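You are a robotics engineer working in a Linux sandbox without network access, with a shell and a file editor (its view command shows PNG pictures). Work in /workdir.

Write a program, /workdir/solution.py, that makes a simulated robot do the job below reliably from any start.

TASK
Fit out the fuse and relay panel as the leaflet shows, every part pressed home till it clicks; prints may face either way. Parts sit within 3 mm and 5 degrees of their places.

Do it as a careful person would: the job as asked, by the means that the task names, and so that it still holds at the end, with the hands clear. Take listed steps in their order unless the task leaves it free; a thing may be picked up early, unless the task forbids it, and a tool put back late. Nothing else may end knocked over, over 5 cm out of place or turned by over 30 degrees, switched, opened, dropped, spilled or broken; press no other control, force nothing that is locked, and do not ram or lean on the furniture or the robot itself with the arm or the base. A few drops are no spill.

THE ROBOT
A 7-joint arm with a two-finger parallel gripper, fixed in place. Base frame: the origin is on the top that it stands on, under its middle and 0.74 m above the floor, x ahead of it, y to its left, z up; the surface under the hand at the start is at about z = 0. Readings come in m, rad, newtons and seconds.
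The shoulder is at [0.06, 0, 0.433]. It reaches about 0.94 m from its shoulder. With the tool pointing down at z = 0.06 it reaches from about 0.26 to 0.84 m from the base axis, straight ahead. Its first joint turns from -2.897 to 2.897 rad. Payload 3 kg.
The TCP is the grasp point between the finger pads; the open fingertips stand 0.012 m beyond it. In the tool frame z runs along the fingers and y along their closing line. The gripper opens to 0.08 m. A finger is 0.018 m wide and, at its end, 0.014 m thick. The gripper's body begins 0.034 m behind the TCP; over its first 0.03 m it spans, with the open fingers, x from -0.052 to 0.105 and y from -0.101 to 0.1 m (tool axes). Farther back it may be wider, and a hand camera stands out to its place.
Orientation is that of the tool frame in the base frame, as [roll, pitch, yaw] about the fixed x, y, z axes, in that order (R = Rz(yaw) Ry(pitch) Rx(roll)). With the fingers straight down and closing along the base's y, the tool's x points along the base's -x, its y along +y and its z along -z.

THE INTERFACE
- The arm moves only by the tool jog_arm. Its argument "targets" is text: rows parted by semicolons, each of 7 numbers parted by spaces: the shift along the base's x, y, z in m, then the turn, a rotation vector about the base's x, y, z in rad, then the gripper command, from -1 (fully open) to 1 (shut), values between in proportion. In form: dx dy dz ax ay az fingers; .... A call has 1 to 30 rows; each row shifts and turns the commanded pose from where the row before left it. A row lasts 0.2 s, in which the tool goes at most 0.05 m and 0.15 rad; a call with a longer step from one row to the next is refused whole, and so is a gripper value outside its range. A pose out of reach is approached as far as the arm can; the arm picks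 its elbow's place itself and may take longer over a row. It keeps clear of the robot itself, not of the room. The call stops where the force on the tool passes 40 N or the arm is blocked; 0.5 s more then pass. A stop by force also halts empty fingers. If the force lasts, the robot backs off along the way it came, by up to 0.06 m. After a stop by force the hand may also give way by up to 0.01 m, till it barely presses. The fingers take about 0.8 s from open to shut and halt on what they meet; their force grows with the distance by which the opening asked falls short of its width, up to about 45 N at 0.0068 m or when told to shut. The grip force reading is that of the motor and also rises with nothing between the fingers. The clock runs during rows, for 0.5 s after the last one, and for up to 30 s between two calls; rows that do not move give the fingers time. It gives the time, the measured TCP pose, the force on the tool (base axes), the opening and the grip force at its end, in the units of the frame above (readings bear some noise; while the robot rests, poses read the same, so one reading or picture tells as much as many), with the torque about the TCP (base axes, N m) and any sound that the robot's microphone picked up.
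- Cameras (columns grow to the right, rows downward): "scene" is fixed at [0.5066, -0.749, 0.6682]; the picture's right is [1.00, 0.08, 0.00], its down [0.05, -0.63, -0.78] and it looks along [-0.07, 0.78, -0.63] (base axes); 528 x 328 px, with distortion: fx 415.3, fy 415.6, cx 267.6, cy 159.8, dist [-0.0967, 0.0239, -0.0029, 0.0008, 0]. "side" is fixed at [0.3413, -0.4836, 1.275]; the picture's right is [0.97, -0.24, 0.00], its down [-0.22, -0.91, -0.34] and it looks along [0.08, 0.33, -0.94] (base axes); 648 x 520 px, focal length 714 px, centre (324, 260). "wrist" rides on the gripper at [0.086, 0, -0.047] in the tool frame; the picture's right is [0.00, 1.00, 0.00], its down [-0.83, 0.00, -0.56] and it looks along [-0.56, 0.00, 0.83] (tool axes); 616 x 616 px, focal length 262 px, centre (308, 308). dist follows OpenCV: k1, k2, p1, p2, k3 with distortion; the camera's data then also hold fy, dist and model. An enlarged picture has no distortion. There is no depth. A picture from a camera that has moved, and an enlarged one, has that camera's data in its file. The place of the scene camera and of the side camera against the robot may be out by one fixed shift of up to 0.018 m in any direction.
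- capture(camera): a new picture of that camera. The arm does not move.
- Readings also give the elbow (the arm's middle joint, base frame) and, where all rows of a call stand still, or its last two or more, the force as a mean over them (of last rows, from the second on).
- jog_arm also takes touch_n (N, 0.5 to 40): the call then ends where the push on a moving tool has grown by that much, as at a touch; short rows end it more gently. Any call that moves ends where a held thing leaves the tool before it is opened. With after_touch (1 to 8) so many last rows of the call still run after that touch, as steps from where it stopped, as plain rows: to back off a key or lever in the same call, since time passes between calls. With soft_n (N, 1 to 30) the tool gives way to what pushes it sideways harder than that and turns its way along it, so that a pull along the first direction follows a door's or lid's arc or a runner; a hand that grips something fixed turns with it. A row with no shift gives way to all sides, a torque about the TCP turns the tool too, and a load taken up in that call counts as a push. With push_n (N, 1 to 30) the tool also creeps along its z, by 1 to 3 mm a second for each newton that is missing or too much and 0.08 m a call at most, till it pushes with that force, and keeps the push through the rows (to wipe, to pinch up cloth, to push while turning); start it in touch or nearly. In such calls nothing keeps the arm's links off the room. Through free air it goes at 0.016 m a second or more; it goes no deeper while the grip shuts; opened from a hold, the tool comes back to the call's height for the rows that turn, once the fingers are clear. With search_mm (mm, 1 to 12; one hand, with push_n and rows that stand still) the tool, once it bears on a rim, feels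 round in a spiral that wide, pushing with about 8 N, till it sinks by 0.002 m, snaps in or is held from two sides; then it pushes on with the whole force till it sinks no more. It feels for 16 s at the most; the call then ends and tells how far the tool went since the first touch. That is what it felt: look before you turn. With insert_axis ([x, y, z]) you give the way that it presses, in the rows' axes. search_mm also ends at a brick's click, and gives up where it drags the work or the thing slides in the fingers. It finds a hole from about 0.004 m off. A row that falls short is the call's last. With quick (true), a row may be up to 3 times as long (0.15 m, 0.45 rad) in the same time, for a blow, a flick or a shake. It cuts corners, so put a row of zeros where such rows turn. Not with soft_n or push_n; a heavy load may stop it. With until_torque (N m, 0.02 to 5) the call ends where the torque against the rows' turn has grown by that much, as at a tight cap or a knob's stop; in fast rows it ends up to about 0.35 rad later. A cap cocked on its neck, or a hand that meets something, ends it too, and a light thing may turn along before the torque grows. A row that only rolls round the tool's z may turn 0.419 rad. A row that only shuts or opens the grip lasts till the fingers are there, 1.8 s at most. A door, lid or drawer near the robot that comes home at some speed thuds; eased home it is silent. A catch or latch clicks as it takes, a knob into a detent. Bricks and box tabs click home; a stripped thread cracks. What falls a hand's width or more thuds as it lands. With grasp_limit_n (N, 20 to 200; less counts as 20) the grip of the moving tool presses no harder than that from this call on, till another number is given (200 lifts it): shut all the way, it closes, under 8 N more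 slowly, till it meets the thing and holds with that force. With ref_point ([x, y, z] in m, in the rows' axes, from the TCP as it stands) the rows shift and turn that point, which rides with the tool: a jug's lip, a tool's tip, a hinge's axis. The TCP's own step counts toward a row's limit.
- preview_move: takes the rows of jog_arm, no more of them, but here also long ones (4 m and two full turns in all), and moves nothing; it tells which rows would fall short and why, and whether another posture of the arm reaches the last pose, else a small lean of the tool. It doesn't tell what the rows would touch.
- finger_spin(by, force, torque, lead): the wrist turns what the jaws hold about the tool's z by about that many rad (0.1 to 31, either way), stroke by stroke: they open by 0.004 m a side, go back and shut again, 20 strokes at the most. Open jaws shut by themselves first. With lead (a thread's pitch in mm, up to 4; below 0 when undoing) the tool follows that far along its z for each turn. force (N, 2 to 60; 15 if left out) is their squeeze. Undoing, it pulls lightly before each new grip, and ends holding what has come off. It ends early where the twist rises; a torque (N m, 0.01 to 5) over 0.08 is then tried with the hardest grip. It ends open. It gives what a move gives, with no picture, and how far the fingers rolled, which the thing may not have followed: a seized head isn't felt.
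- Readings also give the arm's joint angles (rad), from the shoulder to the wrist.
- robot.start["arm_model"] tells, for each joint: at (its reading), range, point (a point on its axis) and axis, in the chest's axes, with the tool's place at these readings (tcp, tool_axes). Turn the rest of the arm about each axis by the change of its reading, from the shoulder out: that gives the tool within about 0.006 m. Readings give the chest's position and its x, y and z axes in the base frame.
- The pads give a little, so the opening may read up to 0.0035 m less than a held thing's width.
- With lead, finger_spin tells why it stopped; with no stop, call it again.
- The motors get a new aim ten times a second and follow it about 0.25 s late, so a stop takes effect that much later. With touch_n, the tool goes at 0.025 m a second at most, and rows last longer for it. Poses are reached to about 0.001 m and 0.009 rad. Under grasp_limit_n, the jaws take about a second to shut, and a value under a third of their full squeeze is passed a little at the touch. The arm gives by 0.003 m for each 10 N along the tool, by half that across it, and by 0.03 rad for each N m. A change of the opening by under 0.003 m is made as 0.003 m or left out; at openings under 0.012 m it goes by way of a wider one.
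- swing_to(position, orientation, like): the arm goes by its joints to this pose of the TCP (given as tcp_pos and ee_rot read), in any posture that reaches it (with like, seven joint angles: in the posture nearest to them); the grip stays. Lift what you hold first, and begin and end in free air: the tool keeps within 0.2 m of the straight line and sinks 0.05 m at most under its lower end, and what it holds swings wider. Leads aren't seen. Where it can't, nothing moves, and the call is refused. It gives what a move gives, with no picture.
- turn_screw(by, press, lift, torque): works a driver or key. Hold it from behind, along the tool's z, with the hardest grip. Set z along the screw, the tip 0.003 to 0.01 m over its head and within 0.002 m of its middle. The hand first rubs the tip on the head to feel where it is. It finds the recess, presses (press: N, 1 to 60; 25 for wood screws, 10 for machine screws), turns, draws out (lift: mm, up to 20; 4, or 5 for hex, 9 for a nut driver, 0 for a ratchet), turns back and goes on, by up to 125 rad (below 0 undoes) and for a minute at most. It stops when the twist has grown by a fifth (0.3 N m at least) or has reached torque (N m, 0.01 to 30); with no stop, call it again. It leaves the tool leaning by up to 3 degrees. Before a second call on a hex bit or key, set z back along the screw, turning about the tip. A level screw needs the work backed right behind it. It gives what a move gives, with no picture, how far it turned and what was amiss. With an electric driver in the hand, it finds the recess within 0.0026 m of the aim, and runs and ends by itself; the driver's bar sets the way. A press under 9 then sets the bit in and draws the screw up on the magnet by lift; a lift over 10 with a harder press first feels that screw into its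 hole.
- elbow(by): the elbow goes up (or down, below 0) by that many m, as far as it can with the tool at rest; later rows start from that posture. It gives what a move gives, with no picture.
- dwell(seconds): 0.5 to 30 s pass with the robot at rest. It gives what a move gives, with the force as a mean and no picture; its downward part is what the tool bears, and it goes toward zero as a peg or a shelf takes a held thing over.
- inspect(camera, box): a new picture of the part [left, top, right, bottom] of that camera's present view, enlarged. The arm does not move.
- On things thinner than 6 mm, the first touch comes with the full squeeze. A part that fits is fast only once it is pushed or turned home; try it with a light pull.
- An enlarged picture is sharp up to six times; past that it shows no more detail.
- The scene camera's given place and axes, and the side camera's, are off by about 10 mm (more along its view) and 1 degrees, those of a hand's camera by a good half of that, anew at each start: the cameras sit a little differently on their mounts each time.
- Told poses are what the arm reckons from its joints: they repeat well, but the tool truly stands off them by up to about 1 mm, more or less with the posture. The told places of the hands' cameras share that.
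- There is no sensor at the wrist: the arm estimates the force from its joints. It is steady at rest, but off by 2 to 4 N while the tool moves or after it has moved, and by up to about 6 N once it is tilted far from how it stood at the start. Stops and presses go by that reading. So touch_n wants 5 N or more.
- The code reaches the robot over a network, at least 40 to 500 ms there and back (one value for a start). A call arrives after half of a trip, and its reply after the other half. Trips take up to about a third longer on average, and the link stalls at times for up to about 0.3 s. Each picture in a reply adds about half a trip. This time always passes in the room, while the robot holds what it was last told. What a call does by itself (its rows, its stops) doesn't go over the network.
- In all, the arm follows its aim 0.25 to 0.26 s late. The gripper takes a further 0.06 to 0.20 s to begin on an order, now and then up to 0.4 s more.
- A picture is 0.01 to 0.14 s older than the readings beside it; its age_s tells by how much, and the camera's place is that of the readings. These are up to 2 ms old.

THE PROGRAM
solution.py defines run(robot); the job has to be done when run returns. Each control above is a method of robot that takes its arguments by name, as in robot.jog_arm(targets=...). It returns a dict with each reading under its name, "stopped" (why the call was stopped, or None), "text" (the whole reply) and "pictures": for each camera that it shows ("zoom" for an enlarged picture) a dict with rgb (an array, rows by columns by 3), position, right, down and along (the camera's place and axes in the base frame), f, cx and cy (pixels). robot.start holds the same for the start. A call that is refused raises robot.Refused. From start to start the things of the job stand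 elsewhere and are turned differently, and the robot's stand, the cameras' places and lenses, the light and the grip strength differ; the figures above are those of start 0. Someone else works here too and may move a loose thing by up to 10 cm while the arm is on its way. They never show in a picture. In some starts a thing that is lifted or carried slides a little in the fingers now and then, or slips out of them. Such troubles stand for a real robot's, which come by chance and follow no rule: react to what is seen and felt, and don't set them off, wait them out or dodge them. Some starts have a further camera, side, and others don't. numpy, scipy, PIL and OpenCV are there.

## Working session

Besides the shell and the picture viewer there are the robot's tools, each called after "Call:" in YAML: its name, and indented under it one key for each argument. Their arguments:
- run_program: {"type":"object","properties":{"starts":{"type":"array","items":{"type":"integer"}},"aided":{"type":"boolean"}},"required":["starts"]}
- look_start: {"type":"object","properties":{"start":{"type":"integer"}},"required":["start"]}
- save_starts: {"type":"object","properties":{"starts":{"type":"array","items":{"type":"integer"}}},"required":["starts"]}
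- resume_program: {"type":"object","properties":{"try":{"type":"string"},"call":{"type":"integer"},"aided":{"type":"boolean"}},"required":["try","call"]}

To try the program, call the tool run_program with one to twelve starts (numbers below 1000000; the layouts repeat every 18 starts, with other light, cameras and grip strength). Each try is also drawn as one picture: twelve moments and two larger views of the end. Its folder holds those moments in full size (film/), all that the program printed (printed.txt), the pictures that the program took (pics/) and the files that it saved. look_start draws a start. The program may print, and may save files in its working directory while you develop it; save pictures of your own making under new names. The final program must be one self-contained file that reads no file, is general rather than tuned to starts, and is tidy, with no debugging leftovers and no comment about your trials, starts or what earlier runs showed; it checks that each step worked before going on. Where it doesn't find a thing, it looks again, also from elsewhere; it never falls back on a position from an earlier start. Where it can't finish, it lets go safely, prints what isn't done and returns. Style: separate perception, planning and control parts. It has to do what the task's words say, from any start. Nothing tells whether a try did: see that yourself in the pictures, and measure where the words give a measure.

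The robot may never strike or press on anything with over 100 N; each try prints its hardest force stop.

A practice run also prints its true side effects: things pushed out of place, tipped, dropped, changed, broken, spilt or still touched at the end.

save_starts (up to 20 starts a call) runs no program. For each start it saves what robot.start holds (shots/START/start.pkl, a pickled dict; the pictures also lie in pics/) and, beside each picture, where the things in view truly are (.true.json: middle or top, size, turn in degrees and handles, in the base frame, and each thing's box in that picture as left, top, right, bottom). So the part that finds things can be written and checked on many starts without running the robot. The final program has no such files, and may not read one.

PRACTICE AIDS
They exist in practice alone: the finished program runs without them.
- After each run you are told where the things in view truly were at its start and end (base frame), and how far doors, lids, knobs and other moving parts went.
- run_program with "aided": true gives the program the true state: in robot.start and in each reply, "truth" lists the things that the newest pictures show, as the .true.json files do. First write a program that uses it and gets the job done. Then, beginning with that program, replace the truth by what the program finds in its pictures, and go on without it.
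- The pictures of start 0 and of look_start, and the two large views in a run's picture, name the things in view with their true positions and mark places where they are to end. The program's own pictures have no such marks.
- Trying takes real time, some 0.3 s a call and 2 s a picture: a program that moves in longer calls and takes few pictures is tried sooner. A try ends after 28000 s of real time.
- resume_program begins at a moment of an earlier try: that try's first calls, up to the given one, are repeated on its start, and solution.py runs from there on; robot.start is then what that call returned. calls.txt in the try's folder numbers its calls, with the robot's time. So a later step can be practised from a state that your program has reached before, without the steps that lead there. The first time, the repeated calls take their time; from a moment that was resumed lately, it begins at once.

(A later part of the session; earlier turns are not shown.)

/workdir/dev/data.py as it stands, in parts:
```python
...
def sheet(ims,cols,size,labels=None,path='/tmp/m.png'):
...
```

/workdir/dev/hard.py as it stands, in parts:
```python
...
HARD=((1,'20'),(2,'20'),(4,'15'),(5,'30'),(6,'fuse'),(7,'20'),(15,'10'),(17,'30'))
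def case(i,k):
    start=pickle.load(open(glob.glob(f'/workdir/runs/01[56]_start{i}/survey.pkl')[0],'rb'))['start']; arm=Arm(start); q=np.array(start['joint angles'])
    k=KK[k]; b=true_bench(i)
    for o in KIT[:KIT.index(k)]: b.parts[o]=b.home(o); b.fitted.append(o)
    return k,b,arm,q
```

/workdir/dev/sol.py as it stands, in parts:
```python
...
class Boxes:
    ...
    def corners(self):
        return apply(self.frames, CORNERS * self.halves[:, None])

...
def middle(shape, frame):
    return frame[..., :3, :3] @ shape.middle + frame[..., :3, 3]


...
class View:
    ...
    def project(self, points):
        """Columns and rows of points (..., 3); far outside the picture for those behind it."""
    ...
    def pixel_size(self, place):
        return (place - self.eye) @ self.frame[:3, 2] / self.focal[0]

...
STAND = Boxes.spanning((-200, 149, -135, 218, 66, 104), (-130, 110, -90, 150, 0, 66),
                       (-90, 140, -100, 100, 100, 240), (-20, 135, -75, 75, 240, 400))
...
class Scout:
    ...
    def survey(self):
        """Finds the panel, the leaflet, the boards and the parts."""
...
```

```bash
cd /workdir && cat dev/src/34_fit.py dev/src/50_arm.py dev/src/55_views.py
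```

```text
# ======================================================================================
# Perception: fitting a part to pictures
# ======================================================================================

TONE_WEIGHTS = np.array([1.0, 1.0, 0.7], np.float32)


class Likeness:
    """Tells how well tones go with a hue, which glare may wash out toward grey."""

    def __init__(self, hue, table):
        self.hue, self.table = np.array(hue, float), table
        self.vivid = norm(self.hue - GREY) > 0.4

    def __call__(self, tones):
        u, v = tones[..., 1] - self.table[0], tones[..., 2] - self.table[1]
        du, dv = self.hue - GREY
        along = ((u - GREY[0]) * du + (v - GREY[1]) * dv) / (du * du + dv * dv + 1e-6)
        along = np.clip(along, np.clip(0.4 / (np.hypot(du, dv) + 1e-6), 0.35, 0.8), 1.4)
        miss = (u - GREY[0] - along * du) ** 2 + (v - GREY[1] - along * dv) ** 2
        near = np.exp(-miss / (2 * (0.045 + 0.13 * along * np.hypot(du, dv)) ** 2))
        return near * (1 - 0.85 * np.exp(-(u * u + v * v) / (2 * 0.055 ** 2)))


class Strangeness:
    """Tells how far tones are from having the table's hue."""

    vivid = False

    def __init__(self, table):
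        self.table = table

    def __call__(self, tones):
        return np.clip(norm(tones[..., 1:] - self.table, axis=-1) / 0.04 - 0.9, 0, 1)


def level_tones(views, grid):
    """For each view that takes in some of a grid: that window of the grid and the tones there."""
    for view in views:
        window = view.window(grid)
        if window is not None:
            points = grid.points[window]
            yield window, view.tones(view.project(points), 0.6 * grid.step / view.pixel_size(points.mean(axis=(0, 1))))


def level_evidence(views, grid, likeness):
    """What the views agree on at a grid's level: the lie of edges (as a doubled angle) and the hue."""
    total = np.zeros(grid.points.shape[:2] + (4,), np.float32)
    for window, tones in level_tones(views, grid):
        dx, dy = (cv2.Sobel(tones, -1, *order, scale=1 / 8) * TONE_WEIGHTS for order in ((1, 0), (0, 1)))
        xx, yy, xy = (np.einsum('ijk,ijk->ij', *pair) for pair in ((dx, dx), (dy, dy), (dx, dy)))
        strength = xx + yy + 0.025 ** 2
        layers = np.dstack([(xx - yy) / strength, 2 * xy / strength, likeness(tones), np.ones_like(xx)])
        total[window] += np.where(np.isfinite(strength + tones[..., 0])[..., None], layers, 0)
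    return total[..., :3] / np.maximum(total[..., 3:], 1)


def face_template(sides, yaw, step, reach):
    """Weights for the layers of level_evidence that answer to a rectangle."""
    cells = np.arange(-reach, reach + 1, dtype=np.float32) * step
    x = cells * np.cos(yaw) + cells[:, None] * np.sin(yaw)
    y = cells[:, None] * np.cos(yaw) - cells * np.sin(yaw)
    x, y = np.abs(x) - sides[0] / 2, np.abs(y) - sides[1] / 2
    beyond = np.maximum(x, y)
    rim = region(np.maximum(1 - np.abs(beyond) / (1.3 * step), 0)) * np.sign(x - y)
    hue = region(beyond < 0) - 0.7 * region((beyond > 2 * step) & (beyond < 5 * step))
    return np.dstack([rim * np.cos(2 * yaw), rim * np.sin(2 * yaw), 0.7 * hue]).astype(np.float32)


def rests(shape):
    """The ways in which a shape may lie, as turns, with a quarter turn and its head up or down."""
    if shape is COVER:
        return [np.eye(4)]
    lying = [turn(X * np.pi / 2), turn(Y * np.pi / 2)]
    return lying[:1 if shape in (BUNG, FUSE) else 2] + [turn(X * np.pi)]


def face_matches(sides, likeness, views, zone, halves, level, step, count):
    """The best level poses of a rectangle within a zone, with their scores; no two of them alike."""
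    cells = int(norm(sides[:2]) / 2 / step) + 6
    yaws = np.linspace(0, np.pi, int(np.clip(max(sides[:2]) / step, 16, 60)), endpoint=False)
    grid = Grid(pose(Z * (level - zone[2, 3])) @ zone, *(np.array(halves) + cells * step), step)
    evidence = level_evidence(views, grid, likeness)
    scores = np.array([cv2.matchTemplate(evidence, face_template(sides, yaw, step, cells), cv2.TM_CCORR)
                       for yaw in yaws])
    found, apart = [], int(0.6 * max(sides[:2]) / step)
    for _ in range(count):
        n, row, column = np.unravel_index(scores.argmax(), scores.shape)
        frame = pose(grid.place((column + cells, row + cells)), zone[:3, :3]) @ turn(Z * yaws[n])
        found.append((scores[n, row, column], frame))
        scores[np.abs(wrapped(2 * (yaws - yaws[n]))) < 1.8,
               max(row - apart, 0):row + apart, max(column - apart, 0):column + apart] = -1
    return found


def rough_poses(shape, likeness, views, zone, halves, floors, step, count):
    """Poses within a zone at which a top face of the shape shows, best first, with their scores."""
    found = []
    for rest, floor in itertools.product(rests(shape), floors):
        sides = np.abs(rest[:3, :3]) @ shape.size
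        top = sides[2] * (0.5 if shape is BUNG and rest[2, 2] > -0.5 else 1)
        for score, frame in face_matches(sides, likeness, views, zone, halves, floor + top, step, count):
            found.append((score, frame @ pose(Z * (sides[2] / 2 - top)) @ rest @ pose(-shape.middle)))
    found.sort(key=lambda pair: -pair[0])
    distinct = []
    for score, frame in found:
        if not any(alike(shape, frame, other) for _, other in distinct):
            distinct.append((score, frame))
    return distinct


def alike(shape, one, other):
    """Whether the shape's body takes up about the same room at two poses."""
    return (norm(middle(shape, one) - middle(shape, other)) < 0.5 * shape.size.max()
            and np.abs(np.sum(one[:3, :3] * other[:3, :3], axis=0)).min() > 0.85)


class Profiles:
    """How strongly the pictures show an edge, at offsets across each edge of a shape at a pose."""

    def __init__(self, shape, likeness, frame, views, blockers, reach):
        self.reach, self.step, self.pinned = reach, reach / 12, shape.on_pin.any()
        wide = np.arange(-15, 16) * self.step
        views = [view for view in views if view.shows(apply(frame, shape.points[::8]), Boxes()).any()]
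        rows, strengths, marks = [np.zeros((0, 6 + 2 * len(views)))], [np.zeros((0, 25))], [np.zeros((0, 2), bool)]
        for n, view in enumerate(views):
            edges = shape.edges(apply(inv(frame), view.eye[None])[0])
            shown = view.shows(apply(frame, edges[0]), blockers)
            if not shown.any():
                continue
            places, alongs, across, rim, pin = (item[shown] for item in edges)
            pixels, right, ahead = view.project(apply(frame, places + np.array([0 * across, across, alongs]) * MM))
            pixels = (pixels[:, None, None] + (right - pixels)[:, None, None] * wide[:, None] / MM
                      + (ahead - pixels)[:, None, None] * np.array([-0.6, 0, 0.6])[:, None, None])
            tones = view.tones(pixels, 0.6 * self.step / view.pixel_size(frame[:3, 3])).mean(axis=1)
            hue = likeness(tones)
            change = norm((tones[:, 4:-2] - tones[:, 2:-4]) * TONE_WEIGHTS, axis=2)
            inside, outside = hue[:, :-6], hue[:, 6:]
            fitting = np.where(pin[:, None], 1 - 0.8 * likeness.vivid * np.maximum(inside, outside),
                               np.where(rim[:, None], 0.15 + 0.85 * inside * (1 - 0.8 * likeness.vivid * outside),
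                                        0.1 + 0.5 * np.minimum(inside, outside)))
            strengths.append(np.nan_to_num(change / (change + 0.1) * fitting))
            seen_as = np.zeros((len(places), len(views), 2))
            seen_as[:, n] = across @ frame[:3, :3].T @ view.frame[:3, :2]
            rows.append(np.column_stack([across, np.cross(places - shape.middle, across),
                                         seen_as.reshape(len(places), -1)]))
            marks.append(np.column_stack([rim, pin]))
        self.rows, self.strengths = np.concatenate(rows), np.concatenate(strengths)
        self.rim, self.pin = np.concatenate(marks).T

    def search(self, spreads):
        """The small move of the shape that puts most of its edges on strong ones, by sampling."""
        chance = np.random.default_rng(0)
        mean, root = np.zeros(6), np.diag(spreads)
        starts = np.arange(len(self.rows)) * 25
        for _ in range(6):
            moves = mean + chance.normal(size=(150, 6)) @ root.T
            cells = np.clip(moves @ self.rows[:, :6].T / self.step + 12.5, 0, 24).astype(int)
            scores = self.strengths.ravel()[cells + starts].mean(axis=1) - 0.001 * np.sum((moves / spreads) ** 2, axis=1)
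            best = moves[np.argsort(scores)[-20:]]
            mean, root = best.mean(axis=0), np.linalg.cholesky(np.cov(best.T) + 0.15 * root @ root.T)
        return mean

    def peaks(self, expected, spread):
        """The offset and the strength of the best edge near the expected offset of each point."""
        level, offsets = self.strengths, np.arange(-11, 12) * self.step
        crest = (level[:, 1:-1] >= level[:, :-2]) & (level[:, 1:-1] > level[:, 2:])
        nearness = np.exp(-((offsets - expected[:, None]) / spread) ** 2 / 2)
        index, each = np.argmax(level[:, 1:-1] * crest * nearness, axis=1), np.arange(len(level))
        before, top, after = (level[each, index + k] for k in range(3))
        between = np.clip(0.5 * (after - before) / np.maximum(2 * top - before - after, 1e-6), -0.5, 0.5)
        return offsets[index] + between * self.step, top * crest[each, index]

    def polish(self, give):
        """The small move that puts the edges on their nearest peaks, and how well each then lies.

        Each camera may be a little off its place.
        """
        move = np.zeros(self.rows.shape[1])
        prior = np.diag(np.array([*give, *[0.3 * MM] * (len(move) - 6)]) ** -2.0)
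        for spread in np.array([0.4, 0.3, 0.25, 0.2]) * self.reach:
            offsets, strengths = self.peaks(self.rows @ move, spread)
            support = strengths / (1 + ((offsets - self.rows @ move) / spread) ** 2) ** 2
            weights = support / (0.4 * self.reach) ** 2
            move = np.linalg.solve(self.rows.T @ (self.rows * weights[:, None]) + prior,
                                   self.rows.T @ (weights * offsets))
        return move[:6], support

    def score(self, support):
        """Sums up how well the edges lie.

        The outline counts only as far as it shows on all sides; pins that are out of sight count as middling.
        """
        def mean(among, unseen=0.0):
            return (np.sum(support * among) + 5 * unseen) / (among.sum() + 5)

        outline = self.rim & ~self.pin
        facing = np.concatenate([self.rows[:, :3], -self.rows[:, :3]], axis=1).argmax(axis=1)
        sides = [outline & (facing == n) for n in range(6)]
        weakest = sorted(mean(side) for side in sides if side.sum() > 0.04 * outline.sum())[:2]
        return ((mean(outline) + sum(weakest) / 2) / 2 + 0.7 * mean(~self.rim & ~self.pin)
                + 0.5 * mean(self.pin, 0.5 * self.pinned * mean(outline)))


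def fit_pose(shape, likeness, frame, views, blockers, reaches, give=(5 * MM,) * 3 + (0.3,) * 3):
    """The pose near a given one at which the shape's edges lie on those of the pictures, after its score.

    give tells how far the pose may be out along and about each of the shape's axes.
    """
    levers = np.array([1, 1, 1, *(norm(shape.size * (1 - np.eye(3)), axis=1) / 2)])
    for reach in reaches:
        profiles = Profiles(shape, likeness, frame, views, blockers, reach)
        if not len(profiles.rows):
            return 0, frame
        if reach > 1.5 * MM:
            move = profiles.search(np.minimum(0.35 * reach / levers, give))
            support = profiles.peaks(profiles.rows[:, :6] @ move, 0.15 * reach)
            support = support[1] / (1 + ((support[0] - profiles.rows[:, :6] @ move) / (0.15 * reach)) ** 2) ** 2
        else:
            move, support = profiles.polish(give)
        frame = moved(shape, frame, move)
    return profiles.score(support), frame


def best(fits):
    return max(fits, key=lambda fit: fit[0])


def reversals(shape, frame):
    """The turns, in a shape's own axes, that leave it as it lies or put it end for end."""
    return [0 * Z] if shape is COVER else [0 * Z, np.pi * (X if abs(frame[2, 0]) > 0.7 else Y)]


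def locate(shape, likeness, seeds, views, blockers, ground):
    """The best fit over the ground from rough poses, which may be end for end, on the wrong side or propped up."""
    def fit(frame, spin, reaches):
        score, frame = fit_pose(shape, likeness, moved(shape, frame, [0, 0, 0, *spin]), views, blockers, reaches)
        sunk = max(ground - underside(shape, frame) - 3 * MM, 0)
        return score / (1 + (sunk / (5 * MM)) ** 2), frame

    fits = [fit(frame, spin, (5 * MM, 2.5 * MM)) for frame in seeds for spin in reversals(shape, frame)]
    fits.sort(key=lambda pair: -pair[0])
    for _, frame in fits[:2]:
        for axis in np.eye(3)[np.argsort(np.abs(frame[2, :3]))[:2]]:
            lean = 0.35 * 0.03 / max(norm(shape.size * (1 - axis)), 0.03)
            fits += [fit(frame, axis * lean * side, (5 * MM, 5 * MM, 2.5 * MM)) for side in (-1, 1)]
    _, frame = best(fits)
    square = shape is not BUNG and abs(shape.size[0] - shape.size[1]) < 4.5 * MM
    return best(fit(frame, spin, (4 * MM, 2 * MM, 1.2 * MM, 1.2 * MM))
                for spin in reversals(shape, frame) + [Z * np.pi / 2] * int(square))
# ======================================================================================
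# Planning: the arm
# ======================================================================================

PALM = (Boxes.spanning((-21, 21, -102, 102, -60, -34), (-33, 33, -104, 104, -108, -42),
                       (-52, -20, -40, 40, -100, -45))
        + Boxes.spanning((-15, 15, -18, 18, -14, 14)).at(pose((0.091, 0, -0.0635)) @ turn(-Y * 34 * DEG))
        + Boxes.spanning((20, 85, -10, 10, -105, -62)))
STAND = Boxes.spanning((-200, 149, -135, 218, 66, 104), (-130, 110, -90, 150, 0, 66),
                       (-90, 140, -100, 100, 100, 240), (-20, 135, -75, 75, 240, 400))


def fingers(opening, shut_to=None):
    """The fingers at an opening, or all that they sweep as they close to shut_to."""
    outer, inner = opening / 2 / MM, (opening if shut_to is None else shut_to) / 2 / MM
    steps = ((9, 14.3, -6, 12), (9, 18.5, -13, -6), (10, 23, -20, -13), (11, 31, -34, -20))
    return Boxes.spanning(*[(-half, half, side * inner, side * (outer + thick), z0, z1)
                            for side in (-1, 1) for half, thick, z0, z1 in steps])


class Arm:
    """Kinematics of the arm, from the model that the robot gives of itself."""

    def __init__(self, start):
        model = start['arm_model']
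        chest = pose(start['chest position'], np.transpose(start['chest axes']))
        self.rest = np.array(model['at'])
        self.low, self.high = np.array(model['range']).T
        self.points = apply(chest, np.array(model['point']))
        self.axes = unit(np.array(model['axis']) @ chest[:3, :3].T)
        self.tool = chest @ pose(model['tcp'], Rotation.from_matrix(np.transpose(model['tool_axes'])).as_matrix())
        self.cross = np.cross(np.eye(3), self.axes[:, None])
        self.shoulder = self.points[1]
        elbow, wrist, flange = self.points[[3, 5, 6]]
        bend, fore, side, along = self.axes[3:]
        head = flange - along * ((flange - wrist) @ along)
        balls = [(2, elbow - bend * 0.05, 0.066), (3, elbow + bend * 0.05, 0.066),
                 (4, wrist - fore * 0.30, 0.06), (4, wrist - fore * 0.23, 0.06),
                 (4, wrist - fore * 0.17 + side * 0.045, 0.05), (4, wrist - fore * 0.12 + side * 0.08, 0.04),
                 (4, wrist - fore * 0.06 + side * 0.085, 0.045), (4, wrist + side * 0.07, 0.062),
                 (5, wrist, 0.06), (5, head - along * 0.035, 0.06), (5, head + along * 0.02, 0.058),
                 (6, head + along * 0.075, 0.058)]
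        self.ball_links, self.ball_centres, self.ball_radii = map(np.array, zip(*balls))

    def links(self, joints):
        """How each link has moved since the rest posture, for a stack of postures."""
        angle = (joints - self.rest)[..., None, None]
        spin = np.eye(3) + np.sin(angle) * self.cross + (1 - np.cos(angle)) * (self.cross @ self.cross)
        moves = pose(self.points - np.einsum('njab,jb->nja', spin, self.points), spin)
        for j in range(1, 7):
            moves[:, j] = moves[:, j - 1] @ moves[:, j]
        return moves

    def tools(self, joints):
        return self.links(np.atleast_2d(joints))[:, 6] @ self.tool

    def jacobians(self, joints):
        """The tool's poses, and how they change with the joints (turns weighted by a lever)."""
        moves = self.links(joints)
        tools = moves[:, 6] @ self.tool
        axes = np.einsum('njab,jb->nja', moves[..., :3, :3], self.axes)
        points = np.einsum('njab,jb->nja', moves[..., :3, :3], self.points) + moves[..., :3, 3]
        rows = np.concatenate([np.cross(axes, tools[:, None, :3, 3] - points), 0.25 * axes], axis=2)
        return tools, np.swapaxes(rows, 1, 2)

    def solve(self, goals, seeds, steps=12, swivel=None):
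        """Postures near the seeds that put the tool at the goals, and which of them do."""
        joints = np.array(seeds, float)
        for step in range(steps + 1):
            tools, jacobian = self.jacobians(joints)
            shift, spin = difference(goals, tools)
            error = np.concatenate([shift, 0.25 * spin], axis=1)
            if step == steps:
                break
            damping = 2e-5 + 0.1 * np.sum(error ** 2, axis=1)[:, None, None]
            wish = np.zeros_like(joints)
            if swivel is not None and step < steps - 6:
                wish[:, 2] = 0.3 * (swivel - joints[:, 2])
                wish += np.maximum(self.low + 0.35 - joints, 0) - np.maximum(joints - self.high + 0.35, 0)
                error -= np.einsum('nij,nj->ni', jacobian, wish)
            square = jacobian @ np.swapaxes(jacobian, 1, 2) + damping * np.eye(6)
            change = wish + np.einsum('nij,ni->nj', jacobian, np.linalg.solve(square, error[..., None])[..., 0])
            change *= 0.5 / np.maximum(np.abs(change).max(axis=1, keepdims=True), 0.5)
            joints = np.clip(joints + change, self.low + 0.04, self.high - 0.04)
        return joints, norm(error, axis=1) < 0.0005

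    def postures(self, goals):
        """Several elbow-up postures for each goal: the goal's index and the joints."""
        starts = ((0, 0, 0.5), (0.5, -1.3, 0.8), (-0.5, 1.3, 0.8), (0.3, 2.2, 0.7), (-0.3, -2.2, 0.7))
        index = np.repeat(np.arange(len(goals)), len(starts))
        wrists = goals[index, :3, 3] - 0.2 * goals[index, :3, 2] - self.shoulder
        reach = np.clip(norm(wrists[:, :2], axis=1), 0.3, 0.75)
        seeds = np.zeros((len(index), 7))
        seeds[:, [2, 4, 5]] = np.tile(starts, (len(goals), 1))
        seeds[:, 1], seeds[:, 3] = 2.4 * reach - 0.7, 3.7 - 3.2 * reach
        seeds[:, 0] = heading(wrists) - seeds[:, 2] * np.cos(seeds[:, 1])
        left = np.swapaxes(self.tools(seeds)[:, :3, :3], 1, 2) @ goals[index, :3, :3]
        middle = (self.low[6] + self.high[6]) / 2
        roll = np.arctan2(left[:, 1, 0] - left[:, 0, 1], left[:, 0, 0] + left[:, 1, 1])
        seeds[:, 6] = middle + wrapped(roll - middle)
        joints, reached = self.solve(goals[index], seeds, steps=26, swivel=seeds[:, 2].copy())
        return index[reached], joints[reached]

    def strain(self, joints):
        """How ill a posture is suited to fine moves."""
        slack = np.minimum(joints - self.low, self.high - joints)
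        weakest = np.linalg.svd(self.jacobians(joints)[1], compute_uv=False)[:, -1]
        return (np.sum(np.maximum(0.35 - slack, 0) ** 2, axis=1) * 30 + 0.4 * joints[:, 2] ** 2
                + 0.08 * joints[:, 4] ** 2 + np.maximum(0.07 - weakest, 0) * 30)

    def clearance(self, joints, obstacles):
        """The least gap between the obstacles and the links."""
        moves = self.links(joints)[:, self.ball_links]
        centres = np.einsum('nkab,kb->nka', moves[..., :3, :3], self.ball_centres) + moves[..., :3, 3]
        return (obstacles.distances(centres).min(axis=2) - self.ball_radii).min(axis=1)

    def route(self, start, goal, hand, obstacles):
        """Postures, a short way apart, that lead clear of the obstacles to the goal; or None."""
        def gaps(joints):
            return np.minimum(self.clearance(joints, obstacles), obstacles.clearance(hand, self.tools(joints)))

        def leg(a, b, spacing):
            return np.linspace(a, b, int(np.abs(b - a).max() / spacing) + 2)[1:]

        def clear(a, b):
            joints = leg(a, b, 0.04)
            tools = self.tools(joints)[:, :3, 3]
            wanted = [gap - 0.003 + 0.15 * norm(tools - end, axis=1) for gap, end in zip(end_gaps, ends)]
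            return np.all(gaps(joints) >= np.minimum(np.minimum(*wanted), 0.025))

        end_gaps, ends = gaps(np.array([start, goal])), self.tools([start, goal])[:, :3, 3]
        if clear(start, goal):
            return list(leg(start, goal, 1.0))
        chance = np.random.default_rng(0)
        for spread in (0.15, 0.3, 0.6, 1.0):
            share = chance.uniform(0.1, 0.9, (150, 1))
            vias = start + share * (goal - start) + chance.normal(0, spread, (150, 7))
            vias = np.clip(vias, self.low + 0.1, self.high - 0.1)
            vias = vias[gaps(vias) >= 0.025]
            for via in vias[np.argsort(norm(vias - start, axis=1) + norm(vias - goal, axis=1))][:30]:
                if clear(start, via) and clear(via, goal):
                    return list(leg(start, via, 1.0)) + list(leg(via, goal, 1.0))
        return None
# ======================================================================================
# Planning: postures and places to look from
# ======================================================================================

def best_posture(arm, goals, costs, hand, obstacles, joints_now, inertia=0.2, margin=0.02):
    """The cheapest goal that the arm reaches with room to spare: the goal and the joints."""
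    free = np.flatnonzero(obstacles.clearance(hand, goals) >= margin)
    free = free[np.argsort(costs[free])]
    for batch in np.array_split(free, len(free) // 80 + 1):
        if not len(batch):
            continue
        index, joints = arm.postures(goals[batch])
        if len(index):
            total = (costs[batch[index]] + 0.5 * arm.strain(joints) + inertia * norm(joints - joints_now, axis=1)
                     + np.where(arm.clearance(joints, obstacles) >= margin, 0, np.inf))
            if np.isfinite(total.min()):
                return goals[batch[index[total.argmin()]]], joints[total.argmin()]
    return None


def lookouts(place, toward, distance, mount, blockers, roll=None):
    """Tool poses from which the camera sees a place, clear of the fingers, and their costs.

    The wish is a camera at that distance in the direction toward, seen from the place.
    """
    goals, costs = [], []
    around = np.arange(8) * np.pi / 4
    leans = [(0, 0)] + [(lean * DEG, side) for lean in (12, 25, 40) for side in around]
    rolls = np.arange(12) * np.pi / 6
    aside = unit(np.cross(toward, X if abs(toward[0]) < 0.9 else Y))
    for lean, side in leans:
        ray = -Rotation.from_rotvec(lean * Rotation.from_rotvec(toward * side).apply(aside)).apply(toward)
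        screened = blockers.grown(0.008).block((place - ray * 0.04)[None], -ray[None])[0]
        ups = np.stack([np.cos(rolls), np.sin(rolls), 0 * rolls], axis=1)
        rights = unit(np.cross(ups, ray))
        axes = np.stack([rights, np.cross(ray, rights), np.broadcast_to(ray, rights.shape)], axis=2)
        for stretch in (1, 1.35):
            cameras = pose(place - ray * distance * stretch, axes) @ turn(-X * 17 * DEG)
            goals.append(cameras @ inv(mount))
            unwished = 0 * rolls if roll is None else 0.8 * np.abs(wrapped(rolls - roll))
            costs.append(3 * lean + 2 * (stretch - 1) + 4 * screened + unwished + 0.5 * (1 + goals[-1][:, 2, 2]))
    return np.concatenate(goals), np.concatenate(costs)
```

```bash
cd /workdir && cat dev/tail.py dev/hard.py dev/t_plan.py dev/sv.py dev/brief.py dev/build.py dev/ed.py; ls; ls runs tries 2>/dev/null | head -40
```

```text
import pickle, time, os, resource
LOG = open('log.txt', 'w'); T0 = time.time()
np.set_printoptions(suppress=True, linewidth=200, precision=4)
cv2.setNumThreads(1)
def log(*a): print('[%4.0f %4.0f]' % (time.time() - T0, time.process_time()), *a, file=LOG, flush=True)
def pack(v):
    return dict(rgb=cv2.imencode('.png', v.rgb)[1], told=v.told, focal=v.focal, centre=v.centre, tool=v.tool, opening=v.opening)
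import traceback
NAMES = dict(zip([k.name for k in KIT], ['twenty amp fuse','ten amp fuse','five amp fuse','fifteen amp fuse','seven and a half amp fuse','thirty amp fuse','fuse cover','starter relay','lamp relay','flasher unit','ignition unit','diode block','test port bung']))
TRUTH = {}
CALLS = open('calls2.txt', 'w')
class Spy:
    def __init__(s, robot): s.robot = robot; s.n = 0; s.start = robot.start; s.Refused = robot.Refused
    def __getattr__(s, name):
        f = getattr(s.robot, name)
        def call(**k):
            s.n += 1
            try: r = f(**k)
            except s.Refused as e:
                log('#%d REFUSED' % s.n, name, e); raise
            for t in r.get('truth') or []: TRUTH[t['name']] = t
            if 'tcp_pos' in r:
                kk = {a: (b.split(';')[0] + ' x%d' % (b.count(';') + 1) if a == 'targets' else b) for a, b in k.items() if a not in ('like', 'position', 'orientation')}
                extra = [l for l in r['text'].splitlines() if l.split(':')[0] not in ('t', 'tcp_pos', 'ee_rot', 'ft_force', 'ft_torque', 'grip_width', 'finger_force', 'joint angles', 'elbow', 'chest position', 'chest axes') and not l.startswith('joints allow')]
                print(s.n, r['t'], name, kk, r['tcp_pos'], r['ee_rot'], 'F', r['ft_force'], 'w', r['grip_width'], r['finger_force'], extra, file=CALLS, flush=True)
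                odd = [l for l in extra if 'changed by as much as was asked' not in l and not l.startswith(('mean', 'stops so far'))]
                if odd and name in ('jog_arm', 'swing_to'): log('#%d' % s.n, name, [l[:150] for l in odd])
            return r
        return call
def mm(v): return (np.asarray(v) * 1000).round(1)
def vec(F): return np.concatenate([mm(F[:3, 3]), np.degrees(Rotation.from_matrix(F[:3, :3]).as_rotvec()).round(1)])
def centre(shape, F): return apply(F, ((shape.corners.min(0) + shape.corners.max(0)) / 2)[None])[0]
def versus(kind, F):
    t = TRUTH.get(NAMES[kind.name])
    return '' if t is None else 'err %s tilt %.0f/%s' % (mm(centre(kind.shape, F) - t['centre']), np.degrees(np.arccos(np.clip(F[2, 2], -1, 1))), t.get('tilt'))
SHOTS = []
def wrap(cls, name, after=None, before=None):
    f = getattr(cls, name)
    def g(s, *a, **k):
        if before: before(s, *a, **k)
        try: r = f(s, *a, **k)
        except Trouble as e:
            log('#%d  %s TROUBLE' % (SPY.n, name), e); raise
        if after: after(s, r, *a, **k)
        return r
    setattr(cls, name, g)
_zoom = Driver.zoom
def zoom(s, *a):
    s.last = _zoom(s, *a); return s.last
Driver.zoom = zoom
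def keep(tag, s, kind, F):
    pickle.dump(dict(tag=tag, kind=kind and kind.name, F=F, view=pack(s.driver.last), error=s.driver.mount.error, table=s.bench.table, truth=kind and TRUTH.get(NAMES[kind.name])), open('shot_%03d_%s.pkl' % (SPY.n, tag), 'wb'))
wrap(Scout, 'travel')
wrap(Scout, 'take_stock', lambda s, r, *a: log('#%d stock' % SPY.n, len(s.bench.boards), 'missing', [k.name for k in KIT if k not in s.bench.parts]))
wrap(Scout, 'examine', lambda s, r, k: log('#%d examine' % SPY.n, k.name, r, '%.2f' % s.scores.get(k, 0), mm(middle(k.shape, inv(s.bench.panel) @ s.bench.parts[k])), s.bench.parts[k][2, :3].round(2), versus(k, s.bench.parts[k])))
wrap(Scout, 'sight', lambda s, r, k: (log('#%d  sight' % SPY.n, mm(middle(k.shape, r @ s.bench.parts[k]) - middle(k.shape, s.bench.parts[k])), vec(r)[5]), keep('sight', s, k, r @ s.bench.parts[k])))
wrap(Scout, 'sight_panel', lambda s, r: (log('#%d  panel' % SPY.n, vec(inv(s.bench.panel @ pose(Z * DECK)) @ r @ s.bench.panel @ pose(Z * DECK))), keep('panel', s, None, s.bench.panel)))
wrap(Scout, 'sight_held', lambda s, r, k, l: (log('#%d  held %.2f' % (SPY.n, r[0]), vec(pose(-k.shape.middle) @ l @ inv(r[1]) @ pose(k.shape.middle)), versus(k, s.driver.last.tool @ inv(l))), keep('held', s, k, s.driver.last.tool @ inv(l))))
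wrap(Fitter, 'reach_down', lambda s, r, k, way: log('#%d  down' % SPY.n, mm(r[2, 3] - way.tool[2, 3]), vec(inv(r) @ s.driver.tool)))
wrap(Fitter, 'take', lambda s, r, k, h: log('#%d  took %.1f of %.1f' % (SPY.n, h.held * 1000, h.width * 1000)), lambda s, k, h: log('#%d take' % SPY.n, k.name, 'move' if h.rest is not None else 'FIT', 'cost %.1f lean %.0f->%.0f' % (h.cost, lean_of(h.tool) / DEG, lean_of(h.leave.tool) / DEG), 'closing', h.local[:3, 1].round(), mm(h.local[:3, 3])))
wrap(Fitter, 'start'); wrap(Fitter, 'set_down'); wrap(Fitter, 'make_ready')
def state(s):
    b = s.bench
    pickle.dump(dict(n=SPY.n, panel=b.panel, table=b.table, leaflet=b.leaflet, boards=b.boards, parts={k.name: f for k, f in b.parts.items()}, fitted=[k.name for k in b.fitted], error=s.driver.mount.error, told=s.driver.mount.told(), joints=s.driver.joints, start={k: v for k, v in SPY.start.items() if k != 'pictures'}), open('state_%03d.pkl' % SPY.n, 'wb'))
wrap(Fitter, 'press', lambda s, r, k: log('#%d DONE' % SPY.n, k.name))
wrap(Fitter, 'planner', None, state)
def note(s, *w):
    if w[0] == 'insert': log('#%d  insert' % SPY.n, mm(w[1:3]), 'left %.1f' % (w[3] * 1000), w[4], mm(w[5]))
    elif w[0] == 'press': log('#%d  press' % SPY.n, w[1], 'left %.1f' % (w[2] * 1000), w[3], 'clicks', w[4])
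Fitter.note = note
_run = run
def run(robot):
    global SPY
    SPY = Spy(robot)
    try: _run(SPY)
    except Exception: log(traceback.format_exc()[-900:])
    log('end', SPY.n, resource.getrusage(0).ru_maxrss)

def run(robot):
    global SPY
    SPY = Spy(robot)
    try:
        fitter = Fitter(SPY)
        fitter.scout.survey()
        for kind in KIT:
            try: fitter.install(kind)
            except Trouble as e: log('GAVE UP', kind.name, e)
    except Exception: log(traceback.format_exc()[-900:])
    log('end', SPY.n, resource.getrusage(0).ru_maxrss)
import sys; sys.path.insert(0,'/workdir/dev')
from t_plan import *
HARD=((1,'20'),(2,'20'),(4,'15'),(5,'30'),(6,'fuse'),(7,'20'),(15,'10'),(17,'30'))
def case(i,k):
    start=pickle.load(open(glob.glob(f'/workdir/runs/01[56]_start{i}/survey.pkl')[0],'rb'))['start']; arm=Arm(start); q=np.array(start['joint angles'])
    k=KK[k]; b=true_bench(i)
    for o in KIT[:KIT.index(k)]: b.parts[o]=b.home(o); b.fitted.append(o)
    return k,b,arm,q
from sv import *
import multiprocessing as mp
cv2.setNumThreads(1)
def true_bench(i):
    b=bench_of(i)
    for k in KIT:
        r=FITS[i,k.name]; G=squared(k.shape,pose(-r['med']*MM+Z*b.panel[2,3])@r['G']); t=r['true']
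        flat=laid(k.shape,G,0); low=apply(G,k.shape.corners)[:,2].min()-b.panel[2,3]
        if norm(difference(flat,G)[1])<5*DEG: G=laid(k.shape,G,b.panel[2,3]+(0.008 if low>0.005 else 0))
        b.parts[k]=G
    return b
def one(i):
    start=pickle.load(open(glob.glob(f'/workdir/runs/01[56]_start{i}/survey.pkl')[0],'rb'))['start']; arm=Arm(start); q=np.array(start['joint angles'])
    b=true_bench(i); P=Planner(arm,b,q); s='%2d'%i; t0=time.time(); notes=[]
    for k in KIT:
        h=P.fit(k)
        if h: s+=' F%3.1f/%2.0f'%(h.cost+h.take.cost+h.leave.cost,lean_of(h.tool)/DEG)
        else:
            h=P.move(k)
            if h:
                b.parts[k]=h.rest; h2=P.fit(k); s+=' M%3.1f%s'%(h.cost,'   ' if h2 else '!!!')
                if h.cost>4.5: notes.append((k.name,'closing',h.local[:3,1].round(),'lean %.0f'%(lean_of(h.tool)/DEG),round(h.cost,1)))
            else: s+=' -------'; notes.append((k.name,'NONE',(middle(k.shape,b.parts[k])*1000).round(),b.parts[k][2,:3].round(2)))
        b.parts[k]=b.home(k); b.fitted.append(k)
    return s+' %.0fs'%(time.time()-t0)+''.join('\n      '+' '.join(map(str,n)) for n in notes[:3])
if __name__=='__main__':
    with mp.Pool(2) as p:
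        for r in p.imap(one,list(map(int,sys.argv[1:])) or range(18)): print(r,flush=True)
import sys; sys.path.insert(0,'/workdir/dev')
from data import *
FITS=pickle.load(open('/workdir/dev/fits.pkl','rb'))
def unpack(p,m):
    v=View.__new__(View); v.rgb=cv2.imdecode(p['rgb'],1); v.told=p['told']; v.focal=p['focal']; v.centre=p['centre']; v.lens=None; v.mount=m; v.blurred={}; v.hidden=np.zeros(v.rgb.shape[:2],bool); v.tool=p['tool']; v.opening=p['opening']; return v
def survey(i):
    d=pickle.load(open(glob.glob(f'/workdir/runs/01[56]_start{i}/survey.pkl')[0],'rb')); m=Mount(); m.samples=[d['told']]; m.error=d['error']; d['mount']=m
    for k in ('wide','tiles','cal'): d[k]=[unpack(p,m) for p in d[k]]
    return d
def truths():
    if not os.path.exists('/workdir/dev/th.pkl'):
        out={}
        for i in range(18):
            d=pickle.load(open(path_of(i),'rb')); out[i]=truth_of(i,d)
        pickle.dump(out,open('/workdir/dev/th.pkl','wb'))
    return pickle.load(open('/workdir/dev/th.pkl','rb'))
TH=truths()
def mask(views,boxes,margin=0.003):
    for view in views: view.hide((fingers(view.opening) + PALM[:2]).grown(margin).at(view.tool) + boxes)
def bench_of(i):
    l=pickle.load(open('/workdir/dev/large.pkl','rb'))[i]; b=Bench(l['panel']); b.table=l['table']; b.leaflet=l['leaflet']; b.boards=l['boards']; return b
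def shot(p):
    d=pickle.load(open(p,'rb')); m=Mount(); m.error=d['error']; d['v']=unpack(d['view'],m); d['k']=d['kind'] and [k for k in KIT if k.name==d['kind']][0]; return d
def mm(v): return (np.asarray(v) * 1000).round(1)
def vec(F): return np.concatenate([mm(F[:3, 3]), np.degrees(Rotation.from_matrix(F[:3, :3]).as_rotvec()).round(1)])
import json
def run_views(run,calls,mount):
    ins=[int(l.split()[0]) for l in open(f'/workdir/runs/{run}/calls.txt') if l.split()[-1]=='inspect']
    pics=sorted(glob.glob(f'/workdir/runs/{run}/pics/*_zoom.png'),key=lambda p:int(os.path.basename(p).split('_')[0]))
    out=[]
    for c in calls:
        p=pics[ins.index(c)]; j=json.load(open(p[:-3]+'json')); j['rgb']=cv2.imread(p)[...,::-1].copy(); v=View(j,mount); v.tool=v.told@inv(mount.told()); v.opening=0.03; out.append(v)
    return out
def run_state(run,n):
    p=[q for q in sorted(glob.glob(f'/workdir/runs/{run}/state_*.pkl'),key=lambda q:int(q.split('_')[-1][:-4])) if int(q.split('_')[-1][:-4])<=n][-1]; d=pickle.load(open(p,'rb')); K={k.name:k for k in KIT}
    b=Bench(d['panel']); b.table=d['table']; b.leaflet=d['leaflet']; b.boards=d['boards']; b.parts={K[k]:f for k,f in d['parts'].items()}; b.fitted=[K[k] for k in d['fitted']]
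    m=Mount(); m.samples=[d['told']]; m.error=d['error']; return b,m,Arm(d['start']),d['joints']
def inspects(run,n,count=3):
    return [c for c in (int(l.split()[0]) for l in open(f'/workdir/runs/{run}/calls.txt') if l.split()[-1]=='inspect') if c<=n][-count:]
KK={k.name.split()[0]:k for k in KIT}
import sys,re,glob
def brief(run,only=None):
    out=[]
    for l in open(f'/workdir/runs/{run}/log.txt'):
        l=l.rstrip(); l=re.sub(r"(, )?'stops so far[^']*'(, )?",'',l)
        if l.endswith('[]') and 'missing' not in l: continue
        l=re.sub(r'^\[ *\d+ +\d+\] ','',l); l=re.sub(r' +',' ',l).replace('[ ','[').replace('-0. ','0 ').replace('. ',' ').replace('.]',']')
        if only and not re.search(only,l): continue
        out.append(l[:170])
    return out
if __name__=='__main__':
    only=sys.argv[2] if len(sys.argv)>2 else None
    lo,hi=(int(sys.argv[3]),int(sys.argv[4])) if len(sys.argv)>4 else (0,10**9)
    for d in sorted(glob.glob('/workdir/runs/'+sys.argv[1])):
        print('==',d.split('/')[-1])
        for l in brief(d.split('/')[-1],only):
            m=re.match(r'#(\d+)',l)
            if m and not lo<=int(m.group(1))<=hi: continue
            print(l)
import sys,glob,os
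def text(tail=None,skip=()):
    parts=[open(f).read().rstrip('\n') for f in sorted(glob.glob('/workdir/dev/src/*.py')) if not any(s in f for s in skip)]
    if tail: parts.append(open(tail).read().rstrip('\n'))
    return '\n\n\n'.join(parts)+'\n'
if __name__=='__main__':
    open('/workdir/dev/sol.py','w').write(text())
    if len(sys.argv)>1: open('/workdir/solution.py','w').write(text(None if sys.argv[1]=='final' else sys.argv[1]))
def sub(path, *pairs):
    p='/workdir/dev/'+path; s=open(p).read()
    for a,b in pairs:
        assert s.count(a)==1,(path,a,s.count(a))
        s=s.replace(a,b)
    open(p,'w').write(s)
dev
log.txt
pics
runs
shots
solution.py
start0
runs:
002_start1
003_start0
004_start0
005_start0
006_start0
006_start18
006_start36
007_start0
008_start0
009_start0
010_start0
011_start0
012_start0
013_start1
013_start10
013_start11
013_start12
013_start2
013_start3
013_start4
013_start5
013_start6
013_start7
013_start8
013_start9
014_start13
014_start14
014_start15
014_start16
014_start17
015_start0
015_start1
015_start10
015_start11
015_start2
015_start3
015_start4
015_start5
015_start6
```

```bash
cd /workdir && cat dev/data.py | head -60; ls shots | head -50; ls shots/5 shots/5/pics 2>/dev/null; python3 - <<'E'
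import sys; sys.path.insert(0,'/workdir/dev')
from hard import *
for i,k in HARD:
    k,b,arm,q=case(i,k)
    F=b.parts[k]
    print(i,k.name,'base',mm(middle(k.shape,F)),'panel',mm(middle(k.shape,inv(b.panel)@F)),'up',F[2,:3].round(2),'x',F[:3,0].round(2),'z',F[:3,2].round(2),'panel',vec(b.panel))
E
```

```text
import sys; sys.path.insert(0,'/workdir/dev')
from sol import *
import pickle,glob,time,os
np.set_printoptions(suppress=True,linewidth=200,precision=3)
def load(path):
    d=pickle.load(open(path,'rb')); m=Mount(); d['mount']=m; V={}
    for tag,p,tool,aim,q in d['views']:
        p['rgb']=cv2.imdecode(p['rgb'],1); v=View(p,m); m.note(tool,v.told); v.aim=aim; v.q=q; v.reading=tool; V[tag]=v
    for v in V.values(): v.tool=v.told@inv(m.told())
    d['V']=V; return d
def sheet(ims,cols,size,labels=None,path='/tmp/m.png'):
    out=[]
    for k,im in enumerate(ims):
        im=np.clip(np.nan_to_num(im),0,255).astype(np.uint8)
        if im.ndim==2: im=np.dstack([im]*3)
        s=size/im.shape[1]; im=cv2.resize(im,None,fx=s,fy=s,interpolation=cv2.INTER_AREA if s<1 else cv2.INTER_CUBIC)
        if labels: cv2.putText(im,str(labels[k]),(2,12),0,0.45,(255,0,0),1)
        out.append(im)
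    H=max(i.shape[0] for i in out); W=max(i.shape[1] for i in out); rows=(len(out)+cols-1)//cols
    S=np.zeros((rows*H,cols*W,3),np.uint8)
    for k,im in enumerate(out): S[k//cols*H:k//cols*H+im.shape[0],k%cols*W:k%cols*W+im.shape[1]]=im
    cv2.imwrite(path,S[...,::-1])
def path_of(i): return sorted(glob.glob(f'/workdir/runs/01[234]_start{i}/data.pkl'))[-1]
def truth_of(i,d):
    th={t['name']:t for t in d['start']['truth']}
    for n,t in d['truth'].items(): th.setdefault(n,t)
    return th
def get(i):
    d=load(path_of(i)); P,E=pickle.load(open('/workdir/dev/cal.pkl','rb'))[i]; d['mount'].error=E; d['panel']=P; d['th']=truth_of(i,d); return d
TRUE=['twenty amp fuse','ten amp fuse','five amp fuse','fifteen amp fuse','seven and a half amp fuse','thirty amp fuse','fuse cover','starter relay','lamp relay','flasher unit','ignition unit','diode block','test port bung']
def table_of(d):
    g=Grid(d['panel'],0.35,0.15,0.004); V=d['V']
    return np.nanmedian(np.concatenate([V[k].sample(V[k].tone(),g.points).reshape(-1,3) for k in V if k.startswith('mid')]),0)[1:]
def overlay(v,shape,F,half=None,size=300,colour=(0,255,0)):
    c=apply(F,shape.middle[None])[0]; px=v.project(c); r=(half or norm(shape.size)/2+0.009)/v.pixel_size(c); s=size/(2*r)
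    M=np.array([[s,0,size/2-s*px[0]],[0,s,size/2-s*px[1]]]); im=cv2.warpAffine(v.rgb,M,(size,size),flags=cv2.INTER_CUBIC)
    p,a,x,rim,pin=shape.edges(apply(inv(F),v.eye[None])[0]); q=v.project(apply(F,p))*s+M[:,2]
    for (u,w),r_,p_ in zip(q,rim,pin): cv2.circle(im,(int(u*16),int(w*16)),14,(255,0,255) if p_ else colour if r_ else (0,255,255),-1,cv2.LINE_AA,4)
    return im
def centre_of(shape,F):
    c=shape.solid.corners().reshape(-1,3); return apply(F,((c.min(0)+c.max(0))/2)[None])[0]
0
1
10
11
12
13
14
15
16
17
2
3
4
5
6
7
8
9
shots/5:
pics
start.pkl

shots/5/pics:
000_scene.json
000_scene.png
000_scene.true.json
000_side.json
000_side.png
000_side.true.json
000_wrist.json
000_wrist.png
000_wrist.true.json
1 20 A fuse base [125.9 296.3  10.2] panel [-274.4  -32.9   10.3] up [0.   1.   0.04] x [-0.42 -0.91  0.  ] z [-0.91  0.42  0.04] panel [400.3 329.5  -0.2   0.    0.    0. ]
2 20 A fuse base [534.1 239.3   2.5] panel [-46.4 -71.3   2.3] up [0.   1.   0.04] x [-0.71  0.71  0.  ] z [0.71 0.71 0.04] panel [ 552.1  156.1    0.2   -0.    -0.  -134.7]
4 15 A fuse base [881.7 105.4   2.1] panel [-331.7 -134.2    2.3] up [0.   1.   0.04] x [ 0.92 -0.39  0.  ] z [-0.39 -0.92  0.04] panel [ 550.3  -29.4   -0.3   -0.    -0.  -179.9]
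5 30 A fuse base [155.6 120.9   2.4] panel [-294.4 -157.8    2.3] up [0.   1.   0.04] x [0.01 1.   0.  ] z [ 1.   -0.01  0.04] panel [449.9 278.8   0.1   0.    0.    0. ]
6 fuse cover base [578.   4.  14.] panel [ 6.6 80.8 14.2] up [0.03 0.11 0.99] x [-0.81  0.59  0.03] z [0.09 0.07 0.99] panel [516.3 -48.5  -0.2   0.    0.  -44.9]
7 20 A fuse base [150.5 224.9   2.6] panel [-349.6 -105.     2.3] up [0.   1.   0.04] x [0.54 0.84 0.  ] z [ 0.84 -0.54  0.04] panel [500.1 330.    0.2   0.    0.    0. ]
15 10 A fuse base [787.9 367.9   1.9] panel [-268.6  166.3    2.3] up [-0.    1.    0.04] x [-0.94 -0.34 -0.  ] z [-0.34  0.94  0.04] panel [ 480.3  296.4   -0.4   -0.    -0.  -135.2]
17 30 A fuse base [-22.  257.6   2.4] panel [-371.7  -20.4    2.3] up [-0.    1.    0.04] x [-0.13 -0.99 -0.  ] z [-0.99  0.13  0.04] panel [349.6 279.1   0.    0.    0.    0.2]
```

```bash
cd /workdir && python3 - <<'E'
import sys; sys.path.insert(0,'/workdir/dev')
from hard import *
ims=[];labels=[]
for i,k in ((5,'30'),(7,'20'),(17,'30'),(1,'20'),(2,'20'),(6,'fuse')):
    k,b,arm,q=case(i,k)
    d=survey(i); F=b.parts[k]; c=middle(k.shape,F)
    vs=[v for v in d['tiles']+d['wide'] if np.all(np.abs(v.project(c)-308)<260)]
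    vs.sort(key=lambda v:v.pixel_size(c))
    for v in vs[:2]:
        px=v.project(c); r=0.11/v.pixel_size(c); s=380/(2*r)
        M=np.array([[s,0,190-s*px[0]],[0,s,190-s*px[1]]]); im=cv2.warpAffine(v.rgb,M,(380,380),flags=cv2.INTER_CUBIC)
        cv2.circle(im,(190,190),25,(0,255,0),1)
        for B in STAND[:2].corners():
            P=v.project(B)*s+M[:,2]
            for a in range(8):
                for e in (1,2,4):
                    if not a&e and P[[a,a|e]].min()>-2000: cv2.line(im,tuple(P[a].astype(int)),tuple(P[a|e].astype(int)),(255,0,255),1)
        ims.append(im); labels.append(f'{i} {k.name}')
sheet(ims,4,380,labels)
E
```

```text
(no output)
```

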